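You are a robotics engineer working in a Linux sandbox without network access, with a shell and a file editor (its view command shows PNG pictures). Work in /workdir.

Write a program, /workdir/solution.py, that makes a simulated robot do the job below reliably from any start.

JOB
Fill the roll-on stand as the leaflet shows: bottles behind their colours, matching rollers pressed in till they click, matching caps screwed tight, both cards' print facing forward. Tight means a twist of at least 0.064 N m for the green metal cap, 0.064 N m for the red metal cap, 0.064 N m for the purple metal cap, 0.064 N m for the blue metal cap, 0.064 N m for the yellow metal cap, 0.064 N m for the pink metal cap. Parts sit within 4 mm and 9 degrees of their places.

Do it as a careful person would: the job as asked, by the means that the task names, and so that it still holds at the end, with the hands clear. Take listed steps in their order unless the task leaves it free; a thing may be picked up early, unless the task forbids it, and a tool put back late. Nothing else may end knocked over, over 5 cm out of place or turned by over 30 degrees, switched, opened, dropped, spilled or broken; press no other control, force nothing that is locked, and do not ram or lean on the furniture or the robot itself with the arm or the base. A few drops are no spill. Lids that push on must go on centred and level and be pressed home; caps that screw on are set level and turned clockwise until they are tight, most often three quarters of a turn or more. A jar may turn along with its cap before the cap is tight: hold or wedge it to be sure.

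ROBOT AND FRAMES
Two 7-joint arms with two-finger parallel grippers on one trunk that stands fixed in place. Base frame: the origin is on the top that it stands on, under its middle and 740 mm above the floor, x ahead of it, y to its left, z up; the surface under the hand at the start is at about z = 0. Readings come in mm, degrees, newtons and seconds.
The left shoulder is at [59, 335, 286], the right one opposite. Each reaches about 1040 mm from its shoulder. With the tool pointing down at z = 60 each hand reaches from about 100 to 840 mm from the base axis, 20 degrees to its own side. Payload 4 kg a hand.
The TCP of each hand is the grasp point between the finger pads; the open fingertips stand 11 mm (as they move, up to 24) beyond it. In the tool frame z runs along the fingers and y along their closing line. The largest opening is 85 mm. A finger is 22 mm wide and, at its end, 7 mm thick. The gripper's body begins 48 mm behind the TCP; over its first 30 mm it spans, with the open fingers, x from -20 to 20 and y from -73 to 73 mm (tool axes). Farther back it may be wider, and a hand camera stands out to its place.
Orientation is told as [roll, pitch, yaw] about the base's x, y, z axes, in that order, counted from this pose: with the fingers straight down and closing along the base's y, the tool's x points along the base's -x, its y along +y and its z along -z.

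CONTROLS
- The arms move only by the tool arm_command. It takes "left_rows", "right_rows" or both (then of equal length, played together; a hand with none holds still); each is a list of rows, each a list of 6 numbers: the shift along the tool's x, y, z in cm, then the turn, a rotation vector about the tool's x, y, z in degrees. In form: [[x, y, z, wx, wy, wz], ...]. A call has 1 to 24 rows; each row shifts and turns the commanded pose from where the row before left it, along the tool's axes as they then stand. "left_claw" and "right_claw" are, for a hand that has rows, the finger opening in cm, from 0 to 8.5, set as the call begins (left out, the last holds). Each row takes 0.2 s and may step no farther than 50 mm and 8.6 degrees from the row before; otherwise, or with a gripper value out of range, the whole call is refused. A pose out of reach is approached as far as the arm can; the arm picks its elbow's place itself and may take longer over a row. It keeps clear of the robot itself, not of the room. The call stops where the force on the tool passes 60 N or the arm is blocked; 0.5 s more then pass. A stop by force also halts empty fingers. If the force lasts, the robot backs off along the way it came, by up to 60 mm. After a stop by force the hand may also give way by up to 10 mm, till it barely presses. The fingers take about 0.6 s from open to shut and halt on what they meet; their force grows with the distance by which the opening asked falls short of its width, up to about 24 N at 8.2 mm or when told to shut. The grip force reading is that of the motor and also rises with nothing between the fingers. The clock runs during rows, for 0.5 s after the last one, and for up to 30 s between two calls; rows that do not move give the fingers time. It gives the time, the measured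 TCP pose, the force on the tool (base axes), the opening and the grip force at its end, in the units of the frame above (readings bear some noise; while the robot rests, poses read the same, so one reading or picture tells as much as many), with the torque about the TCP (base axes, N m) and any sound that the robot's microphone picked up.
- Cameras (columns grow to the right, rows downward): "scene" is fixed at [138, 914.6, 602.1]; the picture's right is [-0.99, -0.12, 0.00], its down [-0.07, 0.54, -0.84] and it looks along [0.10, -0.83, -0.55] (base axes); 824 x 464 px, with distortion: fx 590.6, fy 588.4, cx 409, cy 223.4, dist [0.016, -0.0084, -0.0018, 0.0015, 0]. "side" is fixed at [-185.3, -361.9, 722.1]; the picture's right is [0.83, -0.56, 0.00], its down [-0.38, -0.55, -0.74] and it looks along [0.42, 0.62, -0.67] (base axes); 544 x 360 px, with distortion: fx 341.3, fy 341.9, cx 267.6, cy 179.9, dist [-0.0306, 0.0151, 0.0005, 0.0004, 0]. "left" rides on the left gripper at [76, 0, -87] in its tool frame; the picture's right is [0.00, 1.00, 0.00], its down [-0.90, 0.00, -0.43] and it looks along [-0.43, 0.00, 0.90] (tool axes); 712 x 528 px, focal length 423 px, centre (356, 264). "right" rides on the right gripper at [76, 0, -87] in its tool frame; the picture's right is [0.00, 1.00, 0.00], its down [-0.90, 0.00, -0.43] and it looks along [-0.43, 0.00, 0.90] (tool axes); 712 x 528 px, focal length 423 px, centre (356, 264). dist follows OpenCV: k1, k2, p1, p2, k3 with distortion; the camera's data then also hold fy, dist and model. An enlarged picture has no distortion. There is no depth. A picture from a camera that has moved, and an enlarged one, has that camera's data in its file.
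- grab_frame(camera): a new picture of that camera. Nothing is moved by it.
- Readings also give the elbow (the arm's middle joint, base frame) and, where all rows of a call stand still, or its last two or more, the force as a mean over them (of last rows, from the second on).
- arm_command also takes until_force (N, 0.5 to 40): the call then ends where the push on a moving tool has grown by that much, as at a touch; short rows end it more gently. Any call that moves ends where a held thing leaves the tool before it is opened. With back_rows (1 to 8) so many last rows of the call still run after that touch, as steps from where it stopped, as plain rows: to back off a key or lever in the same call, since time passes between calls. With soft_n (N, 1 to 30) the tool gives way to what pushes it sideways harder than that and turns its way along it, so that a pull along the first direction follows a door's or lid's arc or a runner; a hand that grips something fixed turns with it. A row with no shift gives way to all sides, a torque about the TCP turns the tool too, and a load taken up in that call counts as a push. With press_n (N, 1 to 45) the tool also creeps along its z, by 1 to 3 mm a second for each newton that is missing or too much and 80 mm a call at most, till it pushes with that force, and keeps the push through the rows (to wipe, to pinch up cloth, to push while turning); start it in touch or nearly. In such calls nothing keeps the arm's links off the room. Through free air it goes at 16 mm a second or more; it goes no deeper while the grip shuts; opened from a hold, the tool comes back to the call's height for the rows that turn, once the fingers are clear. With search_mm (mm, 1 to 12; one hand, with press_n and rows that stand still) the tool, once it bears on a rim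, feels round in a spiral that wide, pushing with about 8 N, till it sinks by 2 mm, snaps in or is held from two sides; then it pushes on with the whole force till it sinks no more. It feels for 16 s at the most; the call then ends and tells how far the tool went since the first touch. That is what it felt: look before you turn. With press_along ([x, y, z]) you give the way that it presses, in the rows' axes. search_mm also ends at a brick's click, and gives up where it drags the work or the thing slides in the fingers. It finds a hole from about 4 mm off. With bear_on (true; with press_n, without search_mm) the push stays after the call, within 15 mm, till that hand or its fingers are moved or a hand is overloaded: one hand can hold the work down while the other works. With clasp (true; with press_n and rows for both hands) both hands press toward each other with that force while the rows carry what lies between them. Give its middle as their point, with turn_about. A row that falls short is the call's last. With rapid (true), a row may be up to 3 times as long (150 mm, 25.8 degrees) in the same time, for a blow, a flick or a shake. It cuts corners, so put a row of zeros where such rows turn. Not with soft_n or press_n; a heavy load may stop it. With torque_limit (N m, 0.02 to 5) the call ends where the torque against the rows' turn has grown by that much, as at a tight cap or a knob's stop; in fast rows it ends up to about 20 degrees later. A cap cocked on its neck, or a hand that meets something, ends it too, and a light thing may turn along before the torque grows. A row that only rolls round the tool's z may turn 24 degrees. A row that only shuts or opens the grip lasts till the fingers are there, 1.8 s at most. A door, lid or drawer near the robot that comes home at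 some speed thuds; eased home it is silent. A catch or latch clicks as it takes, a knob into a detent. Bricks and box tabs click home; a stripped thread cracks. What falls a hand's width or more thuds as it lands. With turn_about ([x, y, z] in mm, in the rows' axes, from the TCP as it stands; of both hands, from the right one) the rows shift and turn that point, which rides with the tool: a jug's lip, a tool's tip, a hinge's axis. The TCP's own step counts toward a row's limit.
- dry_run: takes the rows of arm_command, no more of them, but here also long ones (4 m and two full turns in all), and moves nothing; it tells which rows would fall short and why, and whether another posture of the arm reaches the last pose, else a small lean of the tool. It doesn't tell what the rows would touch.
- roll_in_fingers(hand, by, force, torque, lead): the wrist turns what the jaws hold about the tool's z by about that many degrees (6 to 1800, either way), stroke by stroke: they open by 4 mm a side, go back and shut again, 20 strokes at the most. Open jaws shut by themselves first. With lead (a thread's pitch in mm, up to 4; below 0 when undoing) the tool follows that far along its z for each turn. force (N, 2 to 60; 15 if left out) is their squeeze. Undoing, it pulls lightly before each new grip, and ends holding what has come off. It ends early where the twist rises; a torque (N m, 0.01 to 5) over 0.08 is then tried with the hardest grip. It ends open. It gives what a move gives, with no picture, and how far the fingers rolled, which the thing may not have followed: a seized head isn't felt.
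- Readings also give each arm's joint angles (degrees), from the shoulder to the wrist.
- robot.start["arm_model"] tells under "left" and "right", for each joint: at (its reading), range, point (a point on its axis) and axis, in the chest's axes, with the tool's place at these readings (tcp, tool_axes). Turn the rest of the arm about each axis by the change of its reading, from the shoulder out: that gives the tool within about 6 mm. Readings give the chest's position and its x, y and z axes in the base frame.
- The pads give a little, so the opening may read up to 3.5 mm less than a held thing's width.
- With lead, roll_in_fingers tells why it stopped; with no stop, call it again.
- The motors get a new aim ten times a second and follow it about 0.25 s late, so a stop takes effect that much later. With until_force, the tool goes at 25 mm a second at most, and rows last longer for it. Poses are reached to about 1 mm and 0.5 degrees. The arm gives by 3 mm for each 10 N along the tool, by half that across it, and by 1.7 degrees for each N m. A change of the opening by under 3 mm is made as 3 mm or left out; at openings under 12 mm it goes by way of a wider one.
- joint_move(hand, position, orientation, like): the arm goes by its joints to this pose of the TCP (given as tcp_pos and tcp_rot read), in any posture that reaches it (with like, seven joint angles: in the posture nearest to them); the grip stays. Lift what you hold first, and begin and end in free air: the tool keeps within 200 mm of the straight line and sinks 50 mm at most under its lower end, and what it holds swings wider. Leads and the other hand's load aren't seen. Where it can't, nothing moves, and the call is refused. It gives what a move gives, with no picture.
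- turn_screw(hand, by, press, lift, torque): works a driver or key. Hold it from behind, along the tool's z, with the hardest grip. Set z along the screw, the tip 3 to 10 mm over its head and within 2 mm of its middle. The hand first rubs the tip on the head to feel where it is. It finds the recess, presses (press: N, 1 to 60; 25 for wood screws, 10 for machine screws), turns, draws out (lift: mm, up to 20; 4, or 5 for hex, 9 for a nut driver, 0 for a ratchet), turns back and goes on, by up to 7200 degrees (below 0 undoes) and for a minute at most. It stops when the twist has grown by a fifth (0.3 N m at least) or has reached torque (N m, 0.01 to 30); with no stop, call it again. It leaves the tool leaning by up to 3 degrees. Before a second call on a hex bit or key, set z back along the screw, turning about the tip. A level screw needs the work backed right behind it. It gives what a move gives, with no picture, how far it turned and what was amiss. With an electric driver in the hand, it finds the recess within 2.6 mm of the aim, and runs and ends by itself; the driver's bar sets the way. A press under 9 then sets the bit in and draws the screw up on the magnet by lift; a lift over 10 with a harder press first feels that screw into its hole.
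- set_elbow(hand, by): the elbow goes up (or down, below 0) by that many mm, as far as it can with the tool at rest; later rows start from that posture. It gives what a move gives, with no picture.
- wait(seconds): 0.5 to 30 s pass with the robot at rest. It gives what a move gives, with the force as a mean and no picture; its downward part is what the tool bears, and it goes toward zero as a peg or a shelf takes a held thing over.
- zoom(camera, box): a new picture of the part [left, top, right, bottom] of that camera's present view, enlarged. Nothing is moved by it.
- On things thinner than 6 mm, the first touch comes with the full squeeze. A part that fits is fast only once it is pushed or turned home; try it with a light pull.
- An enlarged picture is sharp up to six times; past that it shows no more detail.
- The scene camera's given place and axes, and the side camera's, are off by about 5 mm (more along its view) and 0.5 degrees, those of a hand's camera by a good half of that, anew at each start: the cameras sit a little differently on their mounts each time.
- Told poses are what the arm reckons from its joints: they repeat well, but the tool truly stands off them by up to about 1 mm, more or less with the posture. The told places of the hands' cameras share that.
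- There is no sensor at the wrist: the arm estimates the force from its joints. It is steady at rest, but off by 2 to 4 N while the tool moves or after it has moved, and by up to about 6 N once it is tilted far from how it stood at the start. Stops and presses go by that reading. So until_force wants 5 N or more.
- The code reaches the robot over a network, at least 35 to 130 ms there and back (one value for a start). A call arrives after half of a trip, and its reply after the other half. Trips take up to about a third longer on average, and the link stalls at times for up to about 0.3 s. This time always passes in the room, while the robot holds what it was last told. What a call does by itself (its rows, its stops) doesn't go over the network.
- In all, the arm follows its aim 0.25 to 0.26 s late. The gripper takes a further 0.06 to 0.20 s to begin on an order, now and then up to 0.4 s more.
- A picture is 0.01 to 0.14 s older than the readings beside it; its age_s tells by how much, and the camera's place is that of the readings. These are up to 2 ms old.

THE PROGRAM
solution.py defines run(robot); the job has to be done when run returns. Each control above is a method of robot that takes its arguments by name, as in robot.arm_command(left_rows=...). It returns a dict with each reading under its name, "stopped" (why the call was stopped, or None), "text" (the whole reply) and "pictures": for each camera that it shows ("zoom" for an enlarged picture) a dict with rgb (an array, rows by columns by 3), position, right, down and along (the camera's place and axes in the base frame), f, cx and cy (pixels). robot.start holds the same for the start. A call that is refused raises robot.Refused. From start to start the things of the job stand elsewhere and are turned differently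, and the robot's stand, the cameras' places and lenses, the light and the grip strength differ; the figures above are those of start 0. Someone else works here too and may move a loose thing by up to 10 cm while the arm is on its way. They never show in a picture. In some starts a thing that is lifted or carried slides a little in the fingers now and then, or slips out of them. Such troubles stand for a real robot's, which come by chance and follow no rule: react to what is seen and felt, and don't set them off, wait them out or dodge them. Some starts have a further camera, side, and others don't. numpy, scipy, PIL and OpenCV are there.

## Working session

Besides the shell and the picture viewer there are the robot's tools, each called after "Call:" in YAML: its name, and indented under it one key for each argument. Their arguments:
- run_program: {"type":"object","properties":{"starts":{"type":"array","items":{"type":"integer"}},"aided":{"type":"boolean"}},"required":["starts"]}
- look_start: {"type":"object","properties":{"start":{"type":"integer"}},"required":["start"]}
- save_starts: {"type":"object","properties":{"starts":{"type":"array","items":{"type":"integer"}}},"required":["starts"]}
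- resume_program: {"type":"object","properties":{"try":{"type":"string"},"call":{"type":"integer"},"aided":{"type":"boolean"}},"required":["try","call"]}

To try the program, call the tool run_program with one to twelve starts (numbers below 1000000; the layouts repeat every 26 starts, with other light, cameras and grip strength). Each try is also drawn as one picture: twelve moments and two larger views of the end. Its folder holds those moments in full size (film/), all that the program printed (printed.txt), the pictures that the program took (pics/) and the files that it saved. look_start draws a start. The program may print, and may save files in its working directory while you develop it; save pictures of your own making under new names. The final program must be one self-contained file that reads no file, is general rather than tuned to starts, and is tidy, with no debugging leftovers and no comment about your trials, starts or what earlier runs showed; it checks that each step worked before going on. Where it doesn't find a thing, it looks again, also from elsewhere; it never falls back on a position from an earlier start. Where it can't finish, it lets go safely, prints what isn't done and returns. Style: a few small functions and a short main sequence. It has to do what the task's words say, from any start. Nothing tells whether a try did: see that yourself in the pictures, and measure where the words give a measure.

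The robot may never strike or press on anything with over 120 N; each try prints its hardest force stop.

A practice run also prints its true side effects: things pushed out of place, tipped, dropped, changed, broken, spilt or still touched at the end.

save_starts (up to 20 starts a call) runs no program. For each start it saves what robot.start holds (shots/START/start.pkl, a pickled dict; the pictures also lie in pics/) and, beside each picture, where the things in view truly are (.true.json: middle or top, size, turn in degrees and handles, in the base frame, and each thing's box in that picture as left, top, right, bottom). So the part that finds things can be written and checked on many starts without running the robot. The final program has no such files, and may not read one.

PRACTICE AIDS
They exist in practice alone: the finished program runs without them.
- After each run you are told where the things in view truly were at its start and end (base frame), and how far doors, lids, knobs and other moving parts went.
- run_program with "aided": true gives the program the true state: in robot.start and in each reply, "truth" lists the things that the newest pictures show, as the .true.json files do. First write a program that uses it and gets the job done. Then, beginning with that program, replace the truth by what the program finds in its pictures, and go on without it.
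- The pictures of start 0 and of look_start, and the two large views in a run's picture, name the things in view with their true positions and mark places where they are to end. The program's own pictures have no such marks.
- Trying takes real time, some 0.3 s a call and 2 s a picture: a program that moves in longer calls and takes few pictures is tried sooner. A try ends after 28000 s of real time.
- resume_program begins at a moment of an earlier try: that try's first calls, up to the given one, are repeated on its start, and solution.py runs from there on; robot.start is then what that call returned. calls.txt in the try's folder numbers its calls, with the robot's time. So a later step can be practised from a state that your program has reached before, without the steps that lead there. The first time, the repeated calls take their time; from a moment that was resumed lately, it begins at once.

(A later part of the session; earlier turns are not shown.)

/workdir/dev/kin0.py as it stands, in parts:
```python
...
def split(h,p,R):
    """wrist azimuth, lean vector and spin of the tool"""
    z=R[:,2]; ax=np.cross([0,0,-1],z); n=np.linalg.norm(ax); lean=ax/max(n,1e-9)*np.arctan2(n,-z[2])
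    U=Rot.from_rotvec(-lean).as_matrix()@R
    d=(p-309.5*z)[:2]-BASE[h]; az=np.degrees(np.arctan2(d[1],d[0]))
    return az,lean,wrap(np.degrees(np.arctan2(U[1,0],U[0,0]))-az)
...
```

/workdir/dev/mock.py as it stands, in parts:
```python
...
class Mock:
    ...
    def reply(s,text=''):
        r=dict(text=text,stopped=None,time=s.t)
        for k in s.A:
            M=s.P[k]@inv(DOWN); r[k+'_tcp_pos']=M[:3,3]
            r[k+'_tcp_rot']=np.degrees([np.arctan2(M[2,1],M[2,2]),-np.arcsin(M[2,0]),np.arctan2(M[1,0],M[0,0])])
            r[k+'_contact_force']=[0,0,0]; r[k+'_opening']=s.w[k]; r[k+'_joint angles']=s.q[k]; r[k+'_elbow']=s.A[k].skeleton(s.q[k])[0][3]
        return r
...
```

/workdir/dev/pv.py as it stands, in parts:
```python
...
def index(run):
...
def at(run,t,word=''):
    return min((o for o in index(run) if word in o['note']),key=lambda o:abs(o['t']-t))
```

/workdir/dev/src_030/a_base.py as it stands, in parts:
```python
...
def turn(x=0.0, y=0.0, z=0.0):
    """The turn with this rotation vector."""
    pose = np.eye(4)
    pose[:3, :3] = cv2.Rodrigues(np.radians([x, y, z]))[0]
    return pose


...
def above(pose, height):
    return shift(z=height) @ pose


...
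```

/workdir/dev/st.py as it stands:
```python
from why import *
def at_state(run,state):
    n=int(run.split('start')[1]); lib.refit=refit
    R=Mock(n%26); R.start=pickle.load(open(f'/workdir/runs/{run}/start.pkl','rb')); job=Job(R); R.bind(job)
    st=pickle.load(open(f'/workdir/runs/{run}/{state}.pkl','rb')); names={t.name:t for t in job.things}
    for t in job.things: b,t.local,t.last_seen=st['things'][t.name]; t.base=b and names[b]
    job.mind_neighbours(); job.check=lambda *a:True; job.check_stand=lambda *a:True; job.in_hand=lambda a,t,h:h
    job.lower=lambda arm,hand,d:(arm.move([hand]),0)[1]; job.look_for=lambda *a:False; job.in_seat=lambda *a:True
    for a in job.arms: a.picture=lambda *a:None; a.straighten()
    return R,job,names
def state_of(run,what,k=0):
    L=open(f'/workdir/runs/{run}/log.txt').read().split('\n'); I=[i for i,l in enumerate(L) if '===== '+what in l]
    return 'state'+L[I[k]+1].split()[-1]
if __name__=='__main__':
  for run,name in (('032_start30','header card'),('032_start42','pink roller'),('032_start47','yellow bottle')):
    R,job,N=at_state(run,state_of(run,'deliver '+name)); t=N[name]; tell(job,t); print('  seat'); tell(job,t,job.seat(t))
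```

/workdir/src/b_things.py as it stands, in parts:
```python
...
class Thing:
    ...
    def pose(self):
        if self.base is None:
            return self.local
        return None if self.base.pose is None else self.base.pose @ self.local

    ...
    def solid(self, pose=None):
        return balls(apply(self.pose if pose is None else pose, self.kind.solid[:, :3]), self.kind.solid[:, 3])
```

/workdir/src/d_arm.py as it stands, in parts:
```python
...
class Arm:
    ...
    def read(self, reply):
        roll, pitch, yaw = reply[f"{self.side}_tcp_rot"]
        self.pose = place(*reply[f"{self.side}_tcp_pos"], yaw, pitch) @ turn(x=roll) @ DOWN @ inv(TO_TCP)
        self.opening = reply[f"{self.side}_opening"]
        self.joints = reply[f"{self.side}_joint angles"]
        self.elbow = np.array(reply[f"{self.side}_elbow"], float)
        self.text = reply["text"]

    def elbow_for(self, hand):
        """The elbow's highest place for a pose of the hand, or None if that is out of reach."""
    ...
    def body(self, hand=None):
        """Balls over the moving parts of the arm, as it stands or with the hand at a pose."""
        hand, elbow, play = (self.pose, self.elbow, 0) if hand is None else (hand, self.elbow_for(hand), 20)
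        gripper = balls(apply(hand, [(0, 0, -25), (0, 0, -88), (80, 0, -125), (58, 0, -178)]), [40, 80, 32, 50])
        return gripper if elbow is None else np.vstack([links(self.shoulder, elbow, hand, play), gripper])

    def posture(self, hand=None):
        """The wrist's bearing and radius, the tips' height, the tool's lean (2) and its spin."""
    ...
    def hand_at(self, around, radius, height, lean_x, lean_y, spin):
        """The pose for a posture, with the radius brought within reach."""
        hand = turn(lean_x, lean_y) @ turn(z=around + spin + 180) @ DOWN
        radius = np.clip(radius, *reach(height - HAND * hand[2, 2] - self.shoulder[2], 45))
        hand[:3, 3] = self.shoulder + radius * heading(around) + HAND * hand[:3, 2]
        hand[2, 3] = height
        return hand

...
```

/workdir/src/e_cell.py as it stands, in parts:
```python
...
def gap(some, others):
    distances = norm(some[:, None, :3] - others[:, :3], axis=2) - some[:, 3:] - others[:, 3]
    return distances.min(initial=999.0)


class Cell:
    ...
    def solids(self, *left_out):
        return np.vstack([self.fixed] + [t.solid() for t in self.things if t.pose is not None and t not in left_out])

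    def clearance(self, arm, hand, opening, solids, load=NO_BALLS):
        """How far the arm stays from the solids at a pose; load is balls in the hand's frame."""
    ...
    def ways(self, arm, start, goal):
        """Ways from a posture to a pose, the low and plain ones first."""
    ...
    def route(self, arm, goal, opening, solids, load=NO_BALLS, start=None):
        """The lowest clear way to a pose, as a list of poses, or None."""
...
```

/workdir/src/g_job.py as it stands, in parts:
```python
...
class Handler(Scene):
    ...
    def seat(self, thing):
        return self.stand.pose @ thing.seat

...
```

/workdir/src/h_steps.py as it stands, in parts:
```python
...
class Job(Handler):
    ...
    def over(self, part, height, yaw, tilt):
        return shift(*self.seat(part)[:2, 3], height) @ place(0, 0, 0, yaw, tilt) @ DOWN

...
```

```bash
cd /workdir; awk '/===== press green roller/{f=1} /===== press red/{exit} f' runs/032_start27/log.txt | grep -v zoom | cut -c1-200 | head -24; grep -B8 "===== press green roller" runs/032_start27/log.txt | grep arm_c | tail -2 | cut -c1-150;  grep "arm_c r" runs/032_start27/log.txt | awk -F'[][]' '$2<890' | tail -1 | cut -c1-150; echo; awk '/took header card/{f=1} /set down/{if(f)exit} f' runs/032_start30/log.txt | cut -c1-260; echo; for f in runs/032_start*/log.txt; do awk -v f=$f '/arm_c/ && !/press_n|until_force/ { match($0,/ F-?[0-9.]+/); F=substr($0,RSTART+2,RLENGTH-2)+0; match($0,/p\[[^]]*\]/); split(substr($0,RSTART+2,RLENGTH-3),p," "); if ((F>7||F<-7) && p[3]>125 && $4!="n1") print f, $0 }' $f; done | sed 's/runs.032_//; s/log.txt//' | cut -c1-150 | head -20
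```

```text
   # ===== press green roller
   # call 732
[882.9] dry_r l every row is in reach
[890.8] arm_c l n7 p[294.  258.4 144.8] r[   1.   -2. -123.] F14.3 w0.0 J[ 34.   7.  22. 136.  -7.  37. -64.] {'left_claw': 0.0} 
   # stand [ 0.2  0.8  0.1 -0.6] 1.0
[892.0] arm_c l n2 p[293.3 255.7 125.1] r[   1.   -2. -123.] F19.8 w0.0 J[ 31.  10.  20. 138. -11.  32. -60.]  
[894.6] arm_c l n10 p[292.4 256.  121.9] r[   1.   -1. -122.] F21.4 w0.0 J[ 32.  10.  19. 139. -10.  31. -63.] {'press_n': 21, 'press_along': [0.0, 0.0, 1.0]} 
   # pressed green roller False 97.9 0
[895.4] arm_c l n1 p[292.4 258.9 146.8] r[   0.    0. -123.] F8.6 w0.0 J[ 38.   6.  23. 136.  -4.  38. -68.]  
[895.4] dry_r l left hand would fall short: row 6, 7, 8, 9, 10 (row 6: the arm would meet the other arm; short by 1.0 mm and 7.0 degrees; another posture of the arm reaches the last pose)
[895.4] dry_r l every row is in reach
[904.5] arm_c l n7 p[287.3 259.  138. ] r[ -0.   1. -78.] F11.9 w0.0 J[  44.    8.   29.  137.   -5.   36. -113.] {'left_claw': 0.0} 
   # stand [ 0.6 -0.3  0.1  0. ] 1.0
[905.7] arm_c l n2 p[291.2 255.7 122.2] r[  0.  -0. -78.] F18.7 w0.0 J[  41.   11.   27.  138.   -9.   32. -109.]  
[908.3] arm_c l n10 p[292.3 254.6 117.6] r[  0.  -1. -78.] F19.2 w0.0 J[  39.   12.   26.  139.  -11.   31. -107.] {'press_n': 21, 'press_along': [0.0, 0.0, 1.0]} 
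   # pressed green roller False 93.6 0
[909.0] arm_c l n1 p[290.9 258.9 141.5] r[  0.   1. -78.] F4.6 w0.0 J[  44.    8.   29.  136.   -5.   37. -112.]  
[909.0] dry_r l every row is in reach
[912.1] arm_c l n11 p[260.9 554.  233.4] r[  2.   0. -10.] F-0.2 w0.0 J[   9.    3.   59.  119.   -2.   57. -118.]  
[912.1] dry_r r every row is in reach
[915.2] arm_c r n12 p[292.1 255.1 138.8] r[  0.  -0. 144.] F1.4 w0.0 J[ 78.  53.  23.  57. -19.  74. -94.] {'right_claw': 0.0} 
   # stand [ 0.2 -0.7 -0.2  0.7] 0.88
[916.4] arm_c r n2 p[292.5 255.6 120. ] r[  0.  -0. 144.] F-0.3 w0.0 J[ 78.  54.  24.  58. -21.  72. -93.]  
[919.0] arm_c r n10 p[293.4 258.1 111.7] r[ -1.  -0. 144.] F21.3 w0.0 J[ 78.  54.  24.  59. -21.  69. -93.] {'press_n': 21, 'press_along': [0.0, 0.0, 1.0]} ['heard: snap']
[882.0] arm_c r n3 p[212.4 208.5  92.3] r[ -0. -45. 171.] F1.9 w21.6 J[ 53.  61.  -0.  65. -39.  81. -47.] {'right_claw': 2.1399999999999997} 
[882.9] arm_c r n2 p[212.4 208.9 137.7] r[ -0. -45. 171.] F0.5 w21.6 J[ 53.  57.  -1.  64. -39.  85. -50.]  
[882.9] arm_c r n2 p[212.4 208.9 137.7] r[ -0. -45. 171.] F0.5 w21.6 J[ 53.  57.  -1.  64. -39.  85. -50.]  

   # took header card [ 0.5 -0.2 -0.4] [-0.1  0.   0.2] 2.4
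[1401.5] arm_c l n2 p[384.5 283.7 208.2] r[ 0.  0. 77.] F-1.6 w2.4 J[-20.  12. -33. 115.   8.  55.  86.]  
[1401.5] dry_r l every row is in reach
[1403.3] arm_c l n3 p[384.4 284.8 265.4] r[-0.  0. 76.] F-0.8 w2.4 J[-22.   8. -33. 108.   4.  66.  91.]  
[1407.0] arm_c l n3 p[384.6 285.5 190.5] r[ 0.  0. 76.] F0.3 w2.4 J[-21.  14. -34. 117.  10.  52.  85.] {'until_force': 10} 
[1407.8] arm_c l n1 p[385.5 285.  189.5] r[-0.  0. 76.] F8.3 w2.4 J[-21.  15. -34. 117.  11.  52.  85.]  
   # lowered to 27.0 aim 23.5

start27/ [890.8] arm_c l n7 p[294.  258.4 144.8] r[   1.   -2. -123.] F14.3 w0.0 J[ 34.   7.  22. 136.  -7.  37. -64.] {'left_claw': 0.0} 
start27/ [892.0] arm_c l n2 p[293.3 255.7 125.1] r[   1.   -2. -123.] F19.8 w0.0 J[ 31.  10.  20. 138. -11.  32. -60.]  
start27/ [904.5] arm_c l n7 p[287.3 259.  138. ] r[ -0.   1. -78.] F11.9 w0.0 J[  44.    8.   29.  137.   -5.   36. -113.] {'left_claw': 0.0} 
```

```bash
cd /workdir; awk '/===== press green roller/{exit} /\] (arm_c|set_e) l/{l=$0} END{print l}' runs/032_start27/log.txt | cut -c1-140; cd dev; export OMP_NUM_THREADS=1; cat > w3.py <<'E'
from st import *
def setarm(R,job,side,q,w):
    a=[a for a in job.arms if a.side==side][0]; R.q[side]=np.array(q,float); R.P[side]=R.fk(side,R.q[side]); R.w[side]=w; a.read(R.reply()); a.aim=a.pose; a.claw=w; return a
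def lastq(run,upto,side):
    q=None
    for l in open(f'/workdir/runs/{run}/log.txt'):
        if upto in l: break
        m=re.search(r'\] (arm_c|set_e|roll_|joint) '+side[0]+r' .* w([\d.]+) J\[([^]]*)\]',l)
        if m: q=(list(map(float,m[3].split())),float(m[2]))
    return q
def restore(run,what,upto=None):
    R,job,N=at_state(run,state_of(run,what))
    for s in('left','right'): setarm(R,job,s,*lastq(run,upto or '===== '+what,s))
    return R,job,N
if __name__=='__main__':
    R,job,N=restore('032_start27','press green roller'); r,l=job.arms
    print('gap now',gap(r.body(),l.body()), r.posture(), l.posture())
    t=N['green roller']; goal=job.over(t,115,-123,0); path=job.route(l,goal,0,job.solids()); sw=np.vstack([l.body(p) for p in path[::-2]]); print('room',gap(r.body(),sw))
    S=np.vstack([job.solids(),l.body()]); print('first',job.clearance(r,r.pose,21,S),job.clearance(r,r.pose,21,job.solids()))
    for around in (-30,10,50):
        h=r.hand_at(-around,370,340,0,0,0); print(around,gap(r.body(h),sw),job.route(r,h,21,S) is not None, job.route(r,h,21,job.solids()) is not None)
    for k,p in enumerate(job.ways(r,r.posture(),h)):
        if k%9==0: print(k,[round(job.clearance(r,x,21,S)) for x in p[:14]])
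    R,job,N=restore('032_start30','deliver header card','dry_r l every row is in reach\nXX'); r,l=job.arms
    t=N['header card']; setarm(R,job,'left',[-20,12,-33,115,8,55,86],2.4); g=t.kind.grips
    grip=min(g,key=lambda g:norm(above(t.pose@g,45)-l.pose)); put=job.seat(t)@grip; load=t.solid(inv(grip)); S=job.solids(t)
    for hgt in (45,42,100):
        goal=above(put,hgt); print(hgt,'last',job.clearance(l,goal,2,S,load),'first',job.clearance(l,l.pose,2,S,load),[round(min(job.clearance(l,x,2,S,load) for x in p),1) for p in job.ways(l,l.posture(),goal)][:36])
E
timeout 300 python3 w3.py
```

```text
[829.1] arm_c l n13 p[365.3 383.9 224.5] r[  -0.   -0. -158.] F0.2 w21.6 J[ -4.   6.   7. 116.  -1.  58. -11.]  
gap now 80.33246065440031 [ 53.6 622.3 120.5   7.5  45.  -62.7] [ 10.1 311.9 204.5  -0.1  -0.1  12.4]
room -90.80372253025634
first 23.83010860005272 23.83010860005272
-30 282.7513564542061 True True
10 505.7071413505764 False False
50 530.8727418156483 False False
0 [51, 61, 59, 51, 35, 20, 6, -6, -16, -19, -6, -14, -29, -49]
9 [57, 60, 55, 58, 60, 58, 57, 56, 55, 55, 47, 32, 16, -5]
18 [23, 25, 28, 50, 17, -7, 38, 9, -7, -16, -19, -19, -28, -45]
27 [39, 52, 50, 46, 45, 46, 49, 57, 63, 59, 57, 56, 35, 11]
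36 [43, 40, 41, 63, 60, 59, 50, 36, 24, 18, 5, -8, -19, -30]
45 [43, 40, 41, 45, 47, 61, 59, 58, 56, 47, 30, 15, 1, -12]
54 [43, 40, 41, 45, 49, 57, 30, 29, 46, 42, 18, -3, -17, -24]
63 [43, 40, 41, 44, 45, 47, 52, 62, 65, 65, 66, 60, 52, 22]
45 last 8.84237926171436 first 20.281021550304544 [np.float64(-15.3), np.float64(-15.3), np.float64(-15.3), np.float64(-15.3), np.float64(-15.3), np.float64(-15.3), np.float64(-14.4), np.float64(-14.4), np.float64(-14.4), np.float64(7.9), np.float64(7.9), np.float64(7.9), np.float64(7.0), np.float64(7.0), np.float64(7.0), np.float64(6.8), np.float64(6.8), np.float64(6.8), np.float64(-15.3), np.float64(-15.3), np.float64(-15.3), np.float64(-15.3), np.float64(-15.3), np.float64(-15.3), np.float64(-14.3), np.float64(-14.3), np.float64(-14.3), np.float64(7.9), np.float64(7.9), np.float64(7.9), np.float64(7.0), np.float64(7.0), np.float64(7.0), np.float64(6.8), np.float64(6.8), np.float64(6.8)]
42 last 8.539255237734064 first 20.281021550304544 [np.float64(-16.2), np.float64(-16.2), np.float64(-16.2), np.float64(-16.2), np.float64(-16.2), np.float64(-16.2), np.float64(-14.4), np.float64(-14.4), np.float64(-14.4), np.float64(6.5), np.float64(6.5), np.float64(6.5), np.float64(5.1), np.float64(5.1), np.float64(5.1), np.float64(4.6), np.float64(4.6), np.float64(4.6), np.float64(-16.2), np.float64(-16.2), np.float64(-16.2), np.float64(-16.2), np.float64(-16.2), np.float64(-16.2), np.float64(-14.3), np.float64(-14.3), np.float64(-14.3), np.float64(6.5), np.float64(6.5), np.float64(6.5), np.float64(5.1), np.float64(5.1), np.float64(5.1), np.float64(4.6), np.float64(4.6), np.float64(4.6)]
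100 last -999.0 first 20.281021550304544 [-999.0, -999.0, -999.0, -999.0, -999.0, -999.0, -999.0, -999.0, -999.0, -999.0, -999.0, -999.0, -999.0, -999.0, -999.0, -999.0, -999.0, -999.0, -999.0, -999.0, -999.0, -999.0, -999.0, -999.0, -999.0, -999.0, -999.0, -999.0, -999.0, -999.0, -999.0, -999.0, -999.0, -999.0, -999.0, -999.0]
```

```bash
cd /workdir/dev; export OMP_NUM_THREADS=1; cat > w4.py <<'E'
from w3 import *
R,job,N=at_state('032_start42',state_of('032_start42','deliver pink roller')); t=N['pink roller']; arm=job.arms[0]
print([(x.name,x.pose[:3,3].round().tolist()) for x in job.things if x is not t and gap(x.solid(),t.solid())<80])
for gi in (10,11,12,13):
  for i in range(24):
    h=t.pose@turn(z=15*i)@t.kind.grips[gi]
    if abs(h[2,1])<.2 and h[2,2]<-.5 and arm.elbow_for(h) is not None:
        r=[]
        for up in (0,20,45):
            c=[job.clearance(arm,above(h,up),28,b[None]) for b in job.fixed[:80]]; k=int(np.argmin(c)); r.append((round(c[k]),job.fixed[k].round().tolist()))
        if r[0][0]>-999: print(gi,arm.posture(h).round(),r)
E
timeout 100 python3 w4.py; python3 - <<'E'
from pv import *
I=index('032_start42'); o=at('032_start42',985,'zoom') if False else None
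E
grep -n "check pink roller" ../runs/032_start42/log.txt | head -2; awk '/===== deliver pink roller/{f=1} f' ../runs/032_start42/log.txt | head -8 | cut -c1-160; ls ../runs/032_start42/pics | wc -l; sed -n 1,12p pv.py
```

```text
[('wood rack', [196.0, 8.0, -0.0]), ('blue cap', [132.0, 27.0, 15.0])]
10 [ 82. 569.   8. -49.  12. 174.] [(2, [0.0, 0.0, 55.0, 42.0]), (-12, [60.0, 14.0, 86.0, 21.0]), (-18, [60.0, 14.0, 86.0, 21.0])]
11 [ 85. 317.   2.  -0.   0. -99.] [(-12, [60.0, -14.0, 86.0, 21.0]), (-12, [60.0, -14.0, 86.0, 21.0]), (-11, [60.0, -14.0, 86.0, 21.0])]
11 [  99.  340.    4.   -4.  -15. -113.] [(-21, [60.0, -14.0, 86.0, 21.0]), (-21, [60.0, -14.0, 86.0, 21.0]), (-20, [60.0, -14.0, 86.0, 21.0])]
11 [ 110.  379.    6.   -7.  -29. -124.] [(-68, [-66.0, 0.0, 369.0, 26.0]), (-66, [-72.0, 0.0, 391.0, 26.0]), (-63, [-66.0, 0.0, 369.0, 26.0])]
11 [ 118.  422.    8.  -11.  -44. -132.] [(-66, [-99.0, 0.0, 503.0, 26.0]), (-64, [-94.0, 0.0, 481.0, 26.0]), (-60, [-88.0, 0.0, 459.0, 26.0])]
12 [ 47. 358.   8.  11.  44. -61.] [(18, [0.0, 0.0, 10.0, 50.0]), (12, [60.0, -14.0, 86.0, 21.0]), (2, [60.0, -14.0, 86.0, 21.0])]
12 [ 58. 330.   6.   7.  29. -72.] [(10, [60.0, -14.0, 86.0, 21.0]), (0, [60.0, -14.0, 86.0, 21.0]), (-2, [60.0, -14.0, 86.0, 21.0])]
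12 [ 72. 314.   4.   4.  15. -86.] [(-7, [60.0, -14.0, 86.0, 21.0]), (-12, [60.0, -14.0, 86.0, 21.0]), (-9, [60.0, -14.0, 86.0, 21.0])]
12 [  87.  319.    2.   -0.    0. -101.] [(-21, [60.0, -14.0, 86.0, 21.0]), (-21, [60.0, -14.0, 86.0, 21.0]), (-16, [60.0, -14.0, 86.0, 21.0])]
13 [ 40. 387.  10.  14.  58. 126.] [(22, [0.0, 0.0, 10.0, 50.0]), (24, [0.0, 0.0, 30.0, 48.0]), (3, [60.0, -14.0, 86.0, 21.0])]
13 [ 47. 358.   8.  11.  44. 119.] [(18, [0.0, 0.0, 10.0, 50.0]), (12, [60.0, -14.0, 86.0, 21.0]), (2, [60.0, -14.0, 86.0, 21.0])]
13 [ 58. 330.   6.   7.  29. 108.] [(10, [60.0, -14.0, 86.0, 21.0]), (0, [60.0, -14.0, 86.0, 21.0]), (-2, [60.0, -14.0, 86.0, 21.0])]
13 [ 72. 314.   4.   4.  15.  94.] [(-8, [-6.0, 0.0, 122.0, 26.0]), (-12, [60.0, -14.0, 86.0, 21.0]), (-9, [60.0, -14.0, 86.0, 21.0])]
13 [ 87. 319.   2.  -0.   0.  79.] [(-26, [-6.0, 0.0, 122.0, 26.0]), (-26, [-11.0, 0.0, 145.0, 26.0]), (-26, [-17.0, 0.0, 167.0, 26.0])]
911:   # check pink roller [ 82.2 -13.2   5.7] [ 0.  -0.2  0.1] [ 0.   0.  -1.2] 1.0
918:   # check pink roller [ 81.7 -13.5   5.7] [-0.5 -0.3  0.2] [ 0.   0.  -0.9] 1.0
   # ===== deliver pink roller
   # call 712
[887.8] dry_r l every row is in reach
[892.2] arm_c l n15 p[328.3 174.2 224.3] r[  0.  -0. 100.] F-1.5 w21.9 J[ 33.   6.   4. 116.  -0.  57.  51.]  
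[892.2] dry_r r every row is in reach
[894.5] arm_c r n8 p[132.6 -39.3 152.7] r[  0.  -0. -70.] F0.7 w29.1 J[ 59.  14. -20. 125.   7.  42.  26.]  
[894.5] zoom {'camera': 'right', 'box': [224, 86, 344, 175]}
   # check pink roller [ 82.2 -13.2   5.7] [ 0.  -0.2  0.1] [ 0.   0.  -1.2] 1.0
586
"""pictures of a run, each with the note that follows it"""
from runlib import *
def index(run):
    run=f'/workdir/runs/{run}'; out=[]; step=''; call=0
    for l in open(run+'/log.txt'):
        if l.startswith('   #'):
            w=l[5:].strip()
            if w.startswith('====='): step=w[6:]
            elif w.startswith('call'): call=int(w.split()[1])
            elif out and not out[-1]['note']: out[-1]['note']=w
        elif (m:=re.search(r"\[([\d.]+)\] zoom \{'camera': '(\w+)'",l)): out.append(dict(t=float(m[1]),side=m[2],note='',step=step,call=call,run=run))
    fs=sorted((f for f in glob.glob(run+'/pics/*zoom*.png')),key=lambda f:int(os.path.basename(f).split('_')[0]))
```

```bash
cd /workdir; wc -l src/*.py; cat src/a_*.py src/b_*.py
```

```text
   92 src/a_base.py
  118 src/b_things.py
  184 src/c_vision.py
  230 src/d_arm.py
  155 src/e_cell.py
  208 src/f_scene.py
  225 src/g_job.py
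  122 src/h_steps.py
    6 src/i_main.py
 1340 total
"""Fills the roll-on stand: bottles, rollers, caps, then the two cards.

Lengths are in mm and angles in degrees. A pose is a 4x4 matrix in the base frame. A hand's pose
has the tool's axes and its origin at the fingertips. A part's pose has its origin at the part's
middle and its z along the axis that ends up pointing up.
"""
from dataclasses import dataclass
from itertools import chain, combinations, groupby, islice, pairwise, product

import cv2
import numpy as np
from numpy.linalg import inv, norm
from scipy.optimize import least_squares

# ---------------------------------------------------------------- geometry

UP = np.array([0.0, 0.0, 1.0])
DOWN = np.diag([-1.0, 1.0, -1.0, 1.0])


def shift(x=0.0, y=0.0, z=0.0):
    pose = np.eye(4)
    pose[:3, 3] = x, y, z
    return pose


def turn(x=0.0, y=0.0, z=0.0):
    """The turn with this rotation vector."""
    pose = np.eye(4)
    pose[:3, :3] = cv2.Rodrigues(np.radians([x, y, z]))[0]
    return pose


def place(x, y, z, yaw=0.0, pitch=0.0):
    return shift(x, y, z) @ turn(z=yaw) @ turn(y=pitch)


def above(pose, height):
    return shift(z=height) @ pose


def nudged(pose, by, turned):
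    """The pose shifted, and turned about its own origin, along the axes that it is given in."""
    return shift(*(pose[:3, 3] + by)) @ turned @ shift(*-pose[:3, 3]) @ pose


def swung(pose, angle):
    """The pose turned about the vertical through its origin."""
    return nudged(pose, 0, turn(z=angle))


def rotation_vector(pose):
    return np.degrees(cv2.Rodrigues(pose[:3, :3])[0].ravel())


def apply(pose, points):
    return np.asarray(points) @ pose[:3, :3].T + pose[:3, 3]


def wrap(angle):
    return (angle + 180) % 360 - 180


def bearing(vector):
    return np.degrees(np.arctan2(vector[1], vector[0]))


def heading(angle):
    return np.array([np.cos(np.radians(angle)), np.sin(np.radians(angle)), 0.0])


def cost_of(option):
    return option[0]


def grid(*axes):
    return np.array(list(product(*axes)), float)


def balls(centres, radius):
    return np.c_[centres, np.broadcast_to(radius, len(centres))]


def box(width, depth, low, high):
    return grid((-width / 2, width / 2), (-depth / 2, depth / 2), (low, high))


def revolved(*rings):
    """Points on rings (radius, z) about the z axis."""
    return np.array([radius * heading(a) + z * UP for radius, z in rings for a in range(0, 360, 15)])


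# ---------------------------------------------------------------- the things of the job

# For each colour: its hue, how far from that it may lie, and its least saturation.
HUES = {"green": (141, 22, 0.3), "red": (0, 10, 0.4), "purple": (274, 22, 0.36), "blue": (218, 20, 0.42),
        "yellow": (49, 8, 0.57), "pink": (335, 12, 0.3), "wood": (31, 11, 0.3)}
COLOURS = ("green", "red", "purple", "blue", "yellow", "pink")


@dataclass(eq=False)
class Kind:
    name: str
    pieces: np.ndarray  # convex sets of points that show in colour
    solid: np.ndarray  # balls that cover it
    rests: tuple = ()  # the heights and pitches at which it can rest on the table
    turns: int = 1  # in how many turns about its z it counts as the same
    grips: list = ()  # hand poses in its frame
    width: float = 0
    length: float = 0
    depth: float = 0  # how far it goes into or over its seat

    def opening(self, grip):
        return self.length if abs(grip[2, 1]) > 0.7 else self.width


def pieces(*sets):
    return np.array([np.resize(points, (max(map(len, sets)), 3)) for points in sets])


def slab(width, depth, heights, radius):
    """Balls that fill a rectangle at each of the heights."""
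    sides = [np.linspace(-1, 1, int(s / radius / 1.3) + 1) * max(s / 2 - 0.7 * radius, 0) for s in (width, depth)]
    return balls(grid(*sides, heights), radius)


def round_grips(radius, bite, middle, leans):
    """Grips from above and, for a part that lies, such that the fingers just clear the table."""
    grips = []
    for lean in leans:
        rise = max(0.6 + 11 * abs(heading(lean)[0]) - radius, -6) if abs(lean) > 30 else 0
        along = bite - rise * np.tan(np.radians(abs(lean))) if abs(lean) < 60 else middle
        grips.append(place(np.sign(lean) * rise, 0, along, 0, lean) @ DOWN)
    return grips


def end_grips(radius):
    """Grips on both ends of a part that lies, with the corners of the fingertips."""
    return [turn(x=side) @ shift(corner * (11 - 0.6 * radius), 0, 0.55 * radius) for side in (90, -90) for corner in (1, -1)]


def card_grips(bite):
    return [place(0, 0, bite, yaw, lean) @ DOWN for yaw in (0, 180) for lean in (0, 20, -20, 35, -35)]


ASLANT, ACROSS = (-35, -45, -55), (-70, -90, -110, 70, 90, 110, 125, 140)
BAND_NORMALS = np.array([heading(corner + a) for corner in range(0, 360, 90) for a in (0.1, 30, 60, 89.9)] * 2)
BAND = 8.05 * np.sign(BAND_NORMALS) + 2.05 * BAND_NORMALS + np.repeat([-5.4 * UP, 15.4 * UP], 16, 0)
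BOTTLE = Kind("bottle", pieces(BAND),
              balls(grid((0,), (0,), (-22, -9, 3, 14, 26)), (14, 14, 14, 14, 8)), ((33.5, 0), (10, 90)),
              4, round_grips(10, 4.5, 0, (0, 20, -20, 35) + ASLANT + ACROSS), 20, 67, 24)
ROLLER = Kind("roller", pieces(revolved((3.5, -9.9), (4.4, -8.5), (6, -3), (6, 5.4), (4.7, 6.9))),
              balls(grid((0,), (0,), (-4, 4)), 7), ((6.1, 90),),
              24, round_grips(6.1, -1, 2, ASLANT + ACROSS) + end_grips(6.1), 12.4, 20, 5)
CAP = Kind("cap", pieces(revolved((9.3, -15.1), (9.25, 13.7), (7.75, 15.1))),
           balls(grid((0,), (0,), (-7, 0, 6)), 11.3), ((15, 0), (9.5, 90)),
           24, round_grips(9.5, -3, 0, (0, 20, -20, 35) + ASLANT + ACROSS) + end_grips(9.5), 18.7, 30, 20)
HEADER = Kind("card", (), slab(140, 2, range(-68, 70, 8), 7), grips=card_grips(59), width=2, depth=24)
PRICE = Kind("card", pieces(box(90, 2, -27, 27)), slab(90, 2, range(-20, 21, 8), 7),
             grips=card_grips(20), width=2, depth=24)
RACK = Kind("rack", pieces(box(104, 64, 18, 18)), slab(104, 64, (9,), 11), ((0, 0),))

# The holder's and the stand's frames lie on the table under their middles, y toward their backs.
HOLDER = Kind("holder", pieces(box(90, 2, 30, 59) - (0, 17, 0), box(160, 66, 0, 30)), slab(160, 66, (9, 21), 11), ((0, 0),))
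STAND_TOP, PITCH = 32.0, 2.0
POCKETS = dict(zip(COLOURS, grid((26, -22), (-48, 0, 48))[:, ::-1]))
LABELS = np.array([grid((x - 17, x + 17), (y - 27, y - 15), (STAND_TOP,)) for x, y in POCKETS.values()])
STAND = Kind("stand", LABELS, slab(160, 136, (10, 22), 11))

# The leaflet's frame lies on the table under the middle of its lower edge, y toward the wall. Its
# solid takes in the wall. BESIDE is where the neighbours on either side may keep their things.
SHEET = turn(x=60)
PANEL = apply(SHEET, [np.vstack([box(26, 9, 0, 0), revolved((7, 0)) + (0, 15, 0)]) + (x, y, 0)
                      for y in (74, 37.5) for x in (88, 124.5, 161)])
LEAFLET = Kind("leaflet", PANEL, np.vstack([
    balls(apply(SHEET, grid(range(-198, 199, 22), range(20, 300, 21), (-12,))), 19), balls([(0, 100225, 300)], 100000)]))
BESIDE = np.vstack([balls(apply(SHEET, grid(range(-600, -389, 30), range(10, 300, 30), (-12,))), 24),
                    balls(apply(SHEET, grid([*range(-900, -620, 55), *range(660, 900, 55)], range(0, 300, 55), (-20,))), 45),
                    balls(grid(range(-595, -414, 30), range(-275, -120, 30), (22,)), 24),
                    balls(grid(range(-800, -599, 50), (-235, -185, -135), (45,)), 45)])
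WORKPLACE = np.array([(-470, -560), (520, 120)])
TABLE = np.array([(-800, -640), (800, 225)])


class Thing:
    """A thing and where it is: by itself, or on the thing that it stands in."""

    def __init__(self, kind, *colours, name=None, base=None, local=None, seat=None):
        self.kind, self.colours, self.name = kind, colours, name or f"{colours[0]} {kind.name}"
        self.base, self.local, self.seat, self.last_seen = base, local, seat, np.array([300.0, 0, 0])
        self.turned = 0.0  # how far a cap has been screwed on

    @property
    def pose(self):
        if self.base is None:
            return self.local
        return None if self.base.pose is None else self.base.pose @ self.local

    def put(self, pose, base=None):
        self.base, self.local = base, pose if base is None else inv(base.pose) @ pose
        if pose is not None:
            self.last_seen = pose[:3, 3]

    def points(self):
        return apply(self.pose, self.kind.pieces)

    def solid(self, pose=None):
        return balls(apply(self.pose if pose is None else pose, self.kind.solid[:, :3]), self.kind.solid[:, 3])
```

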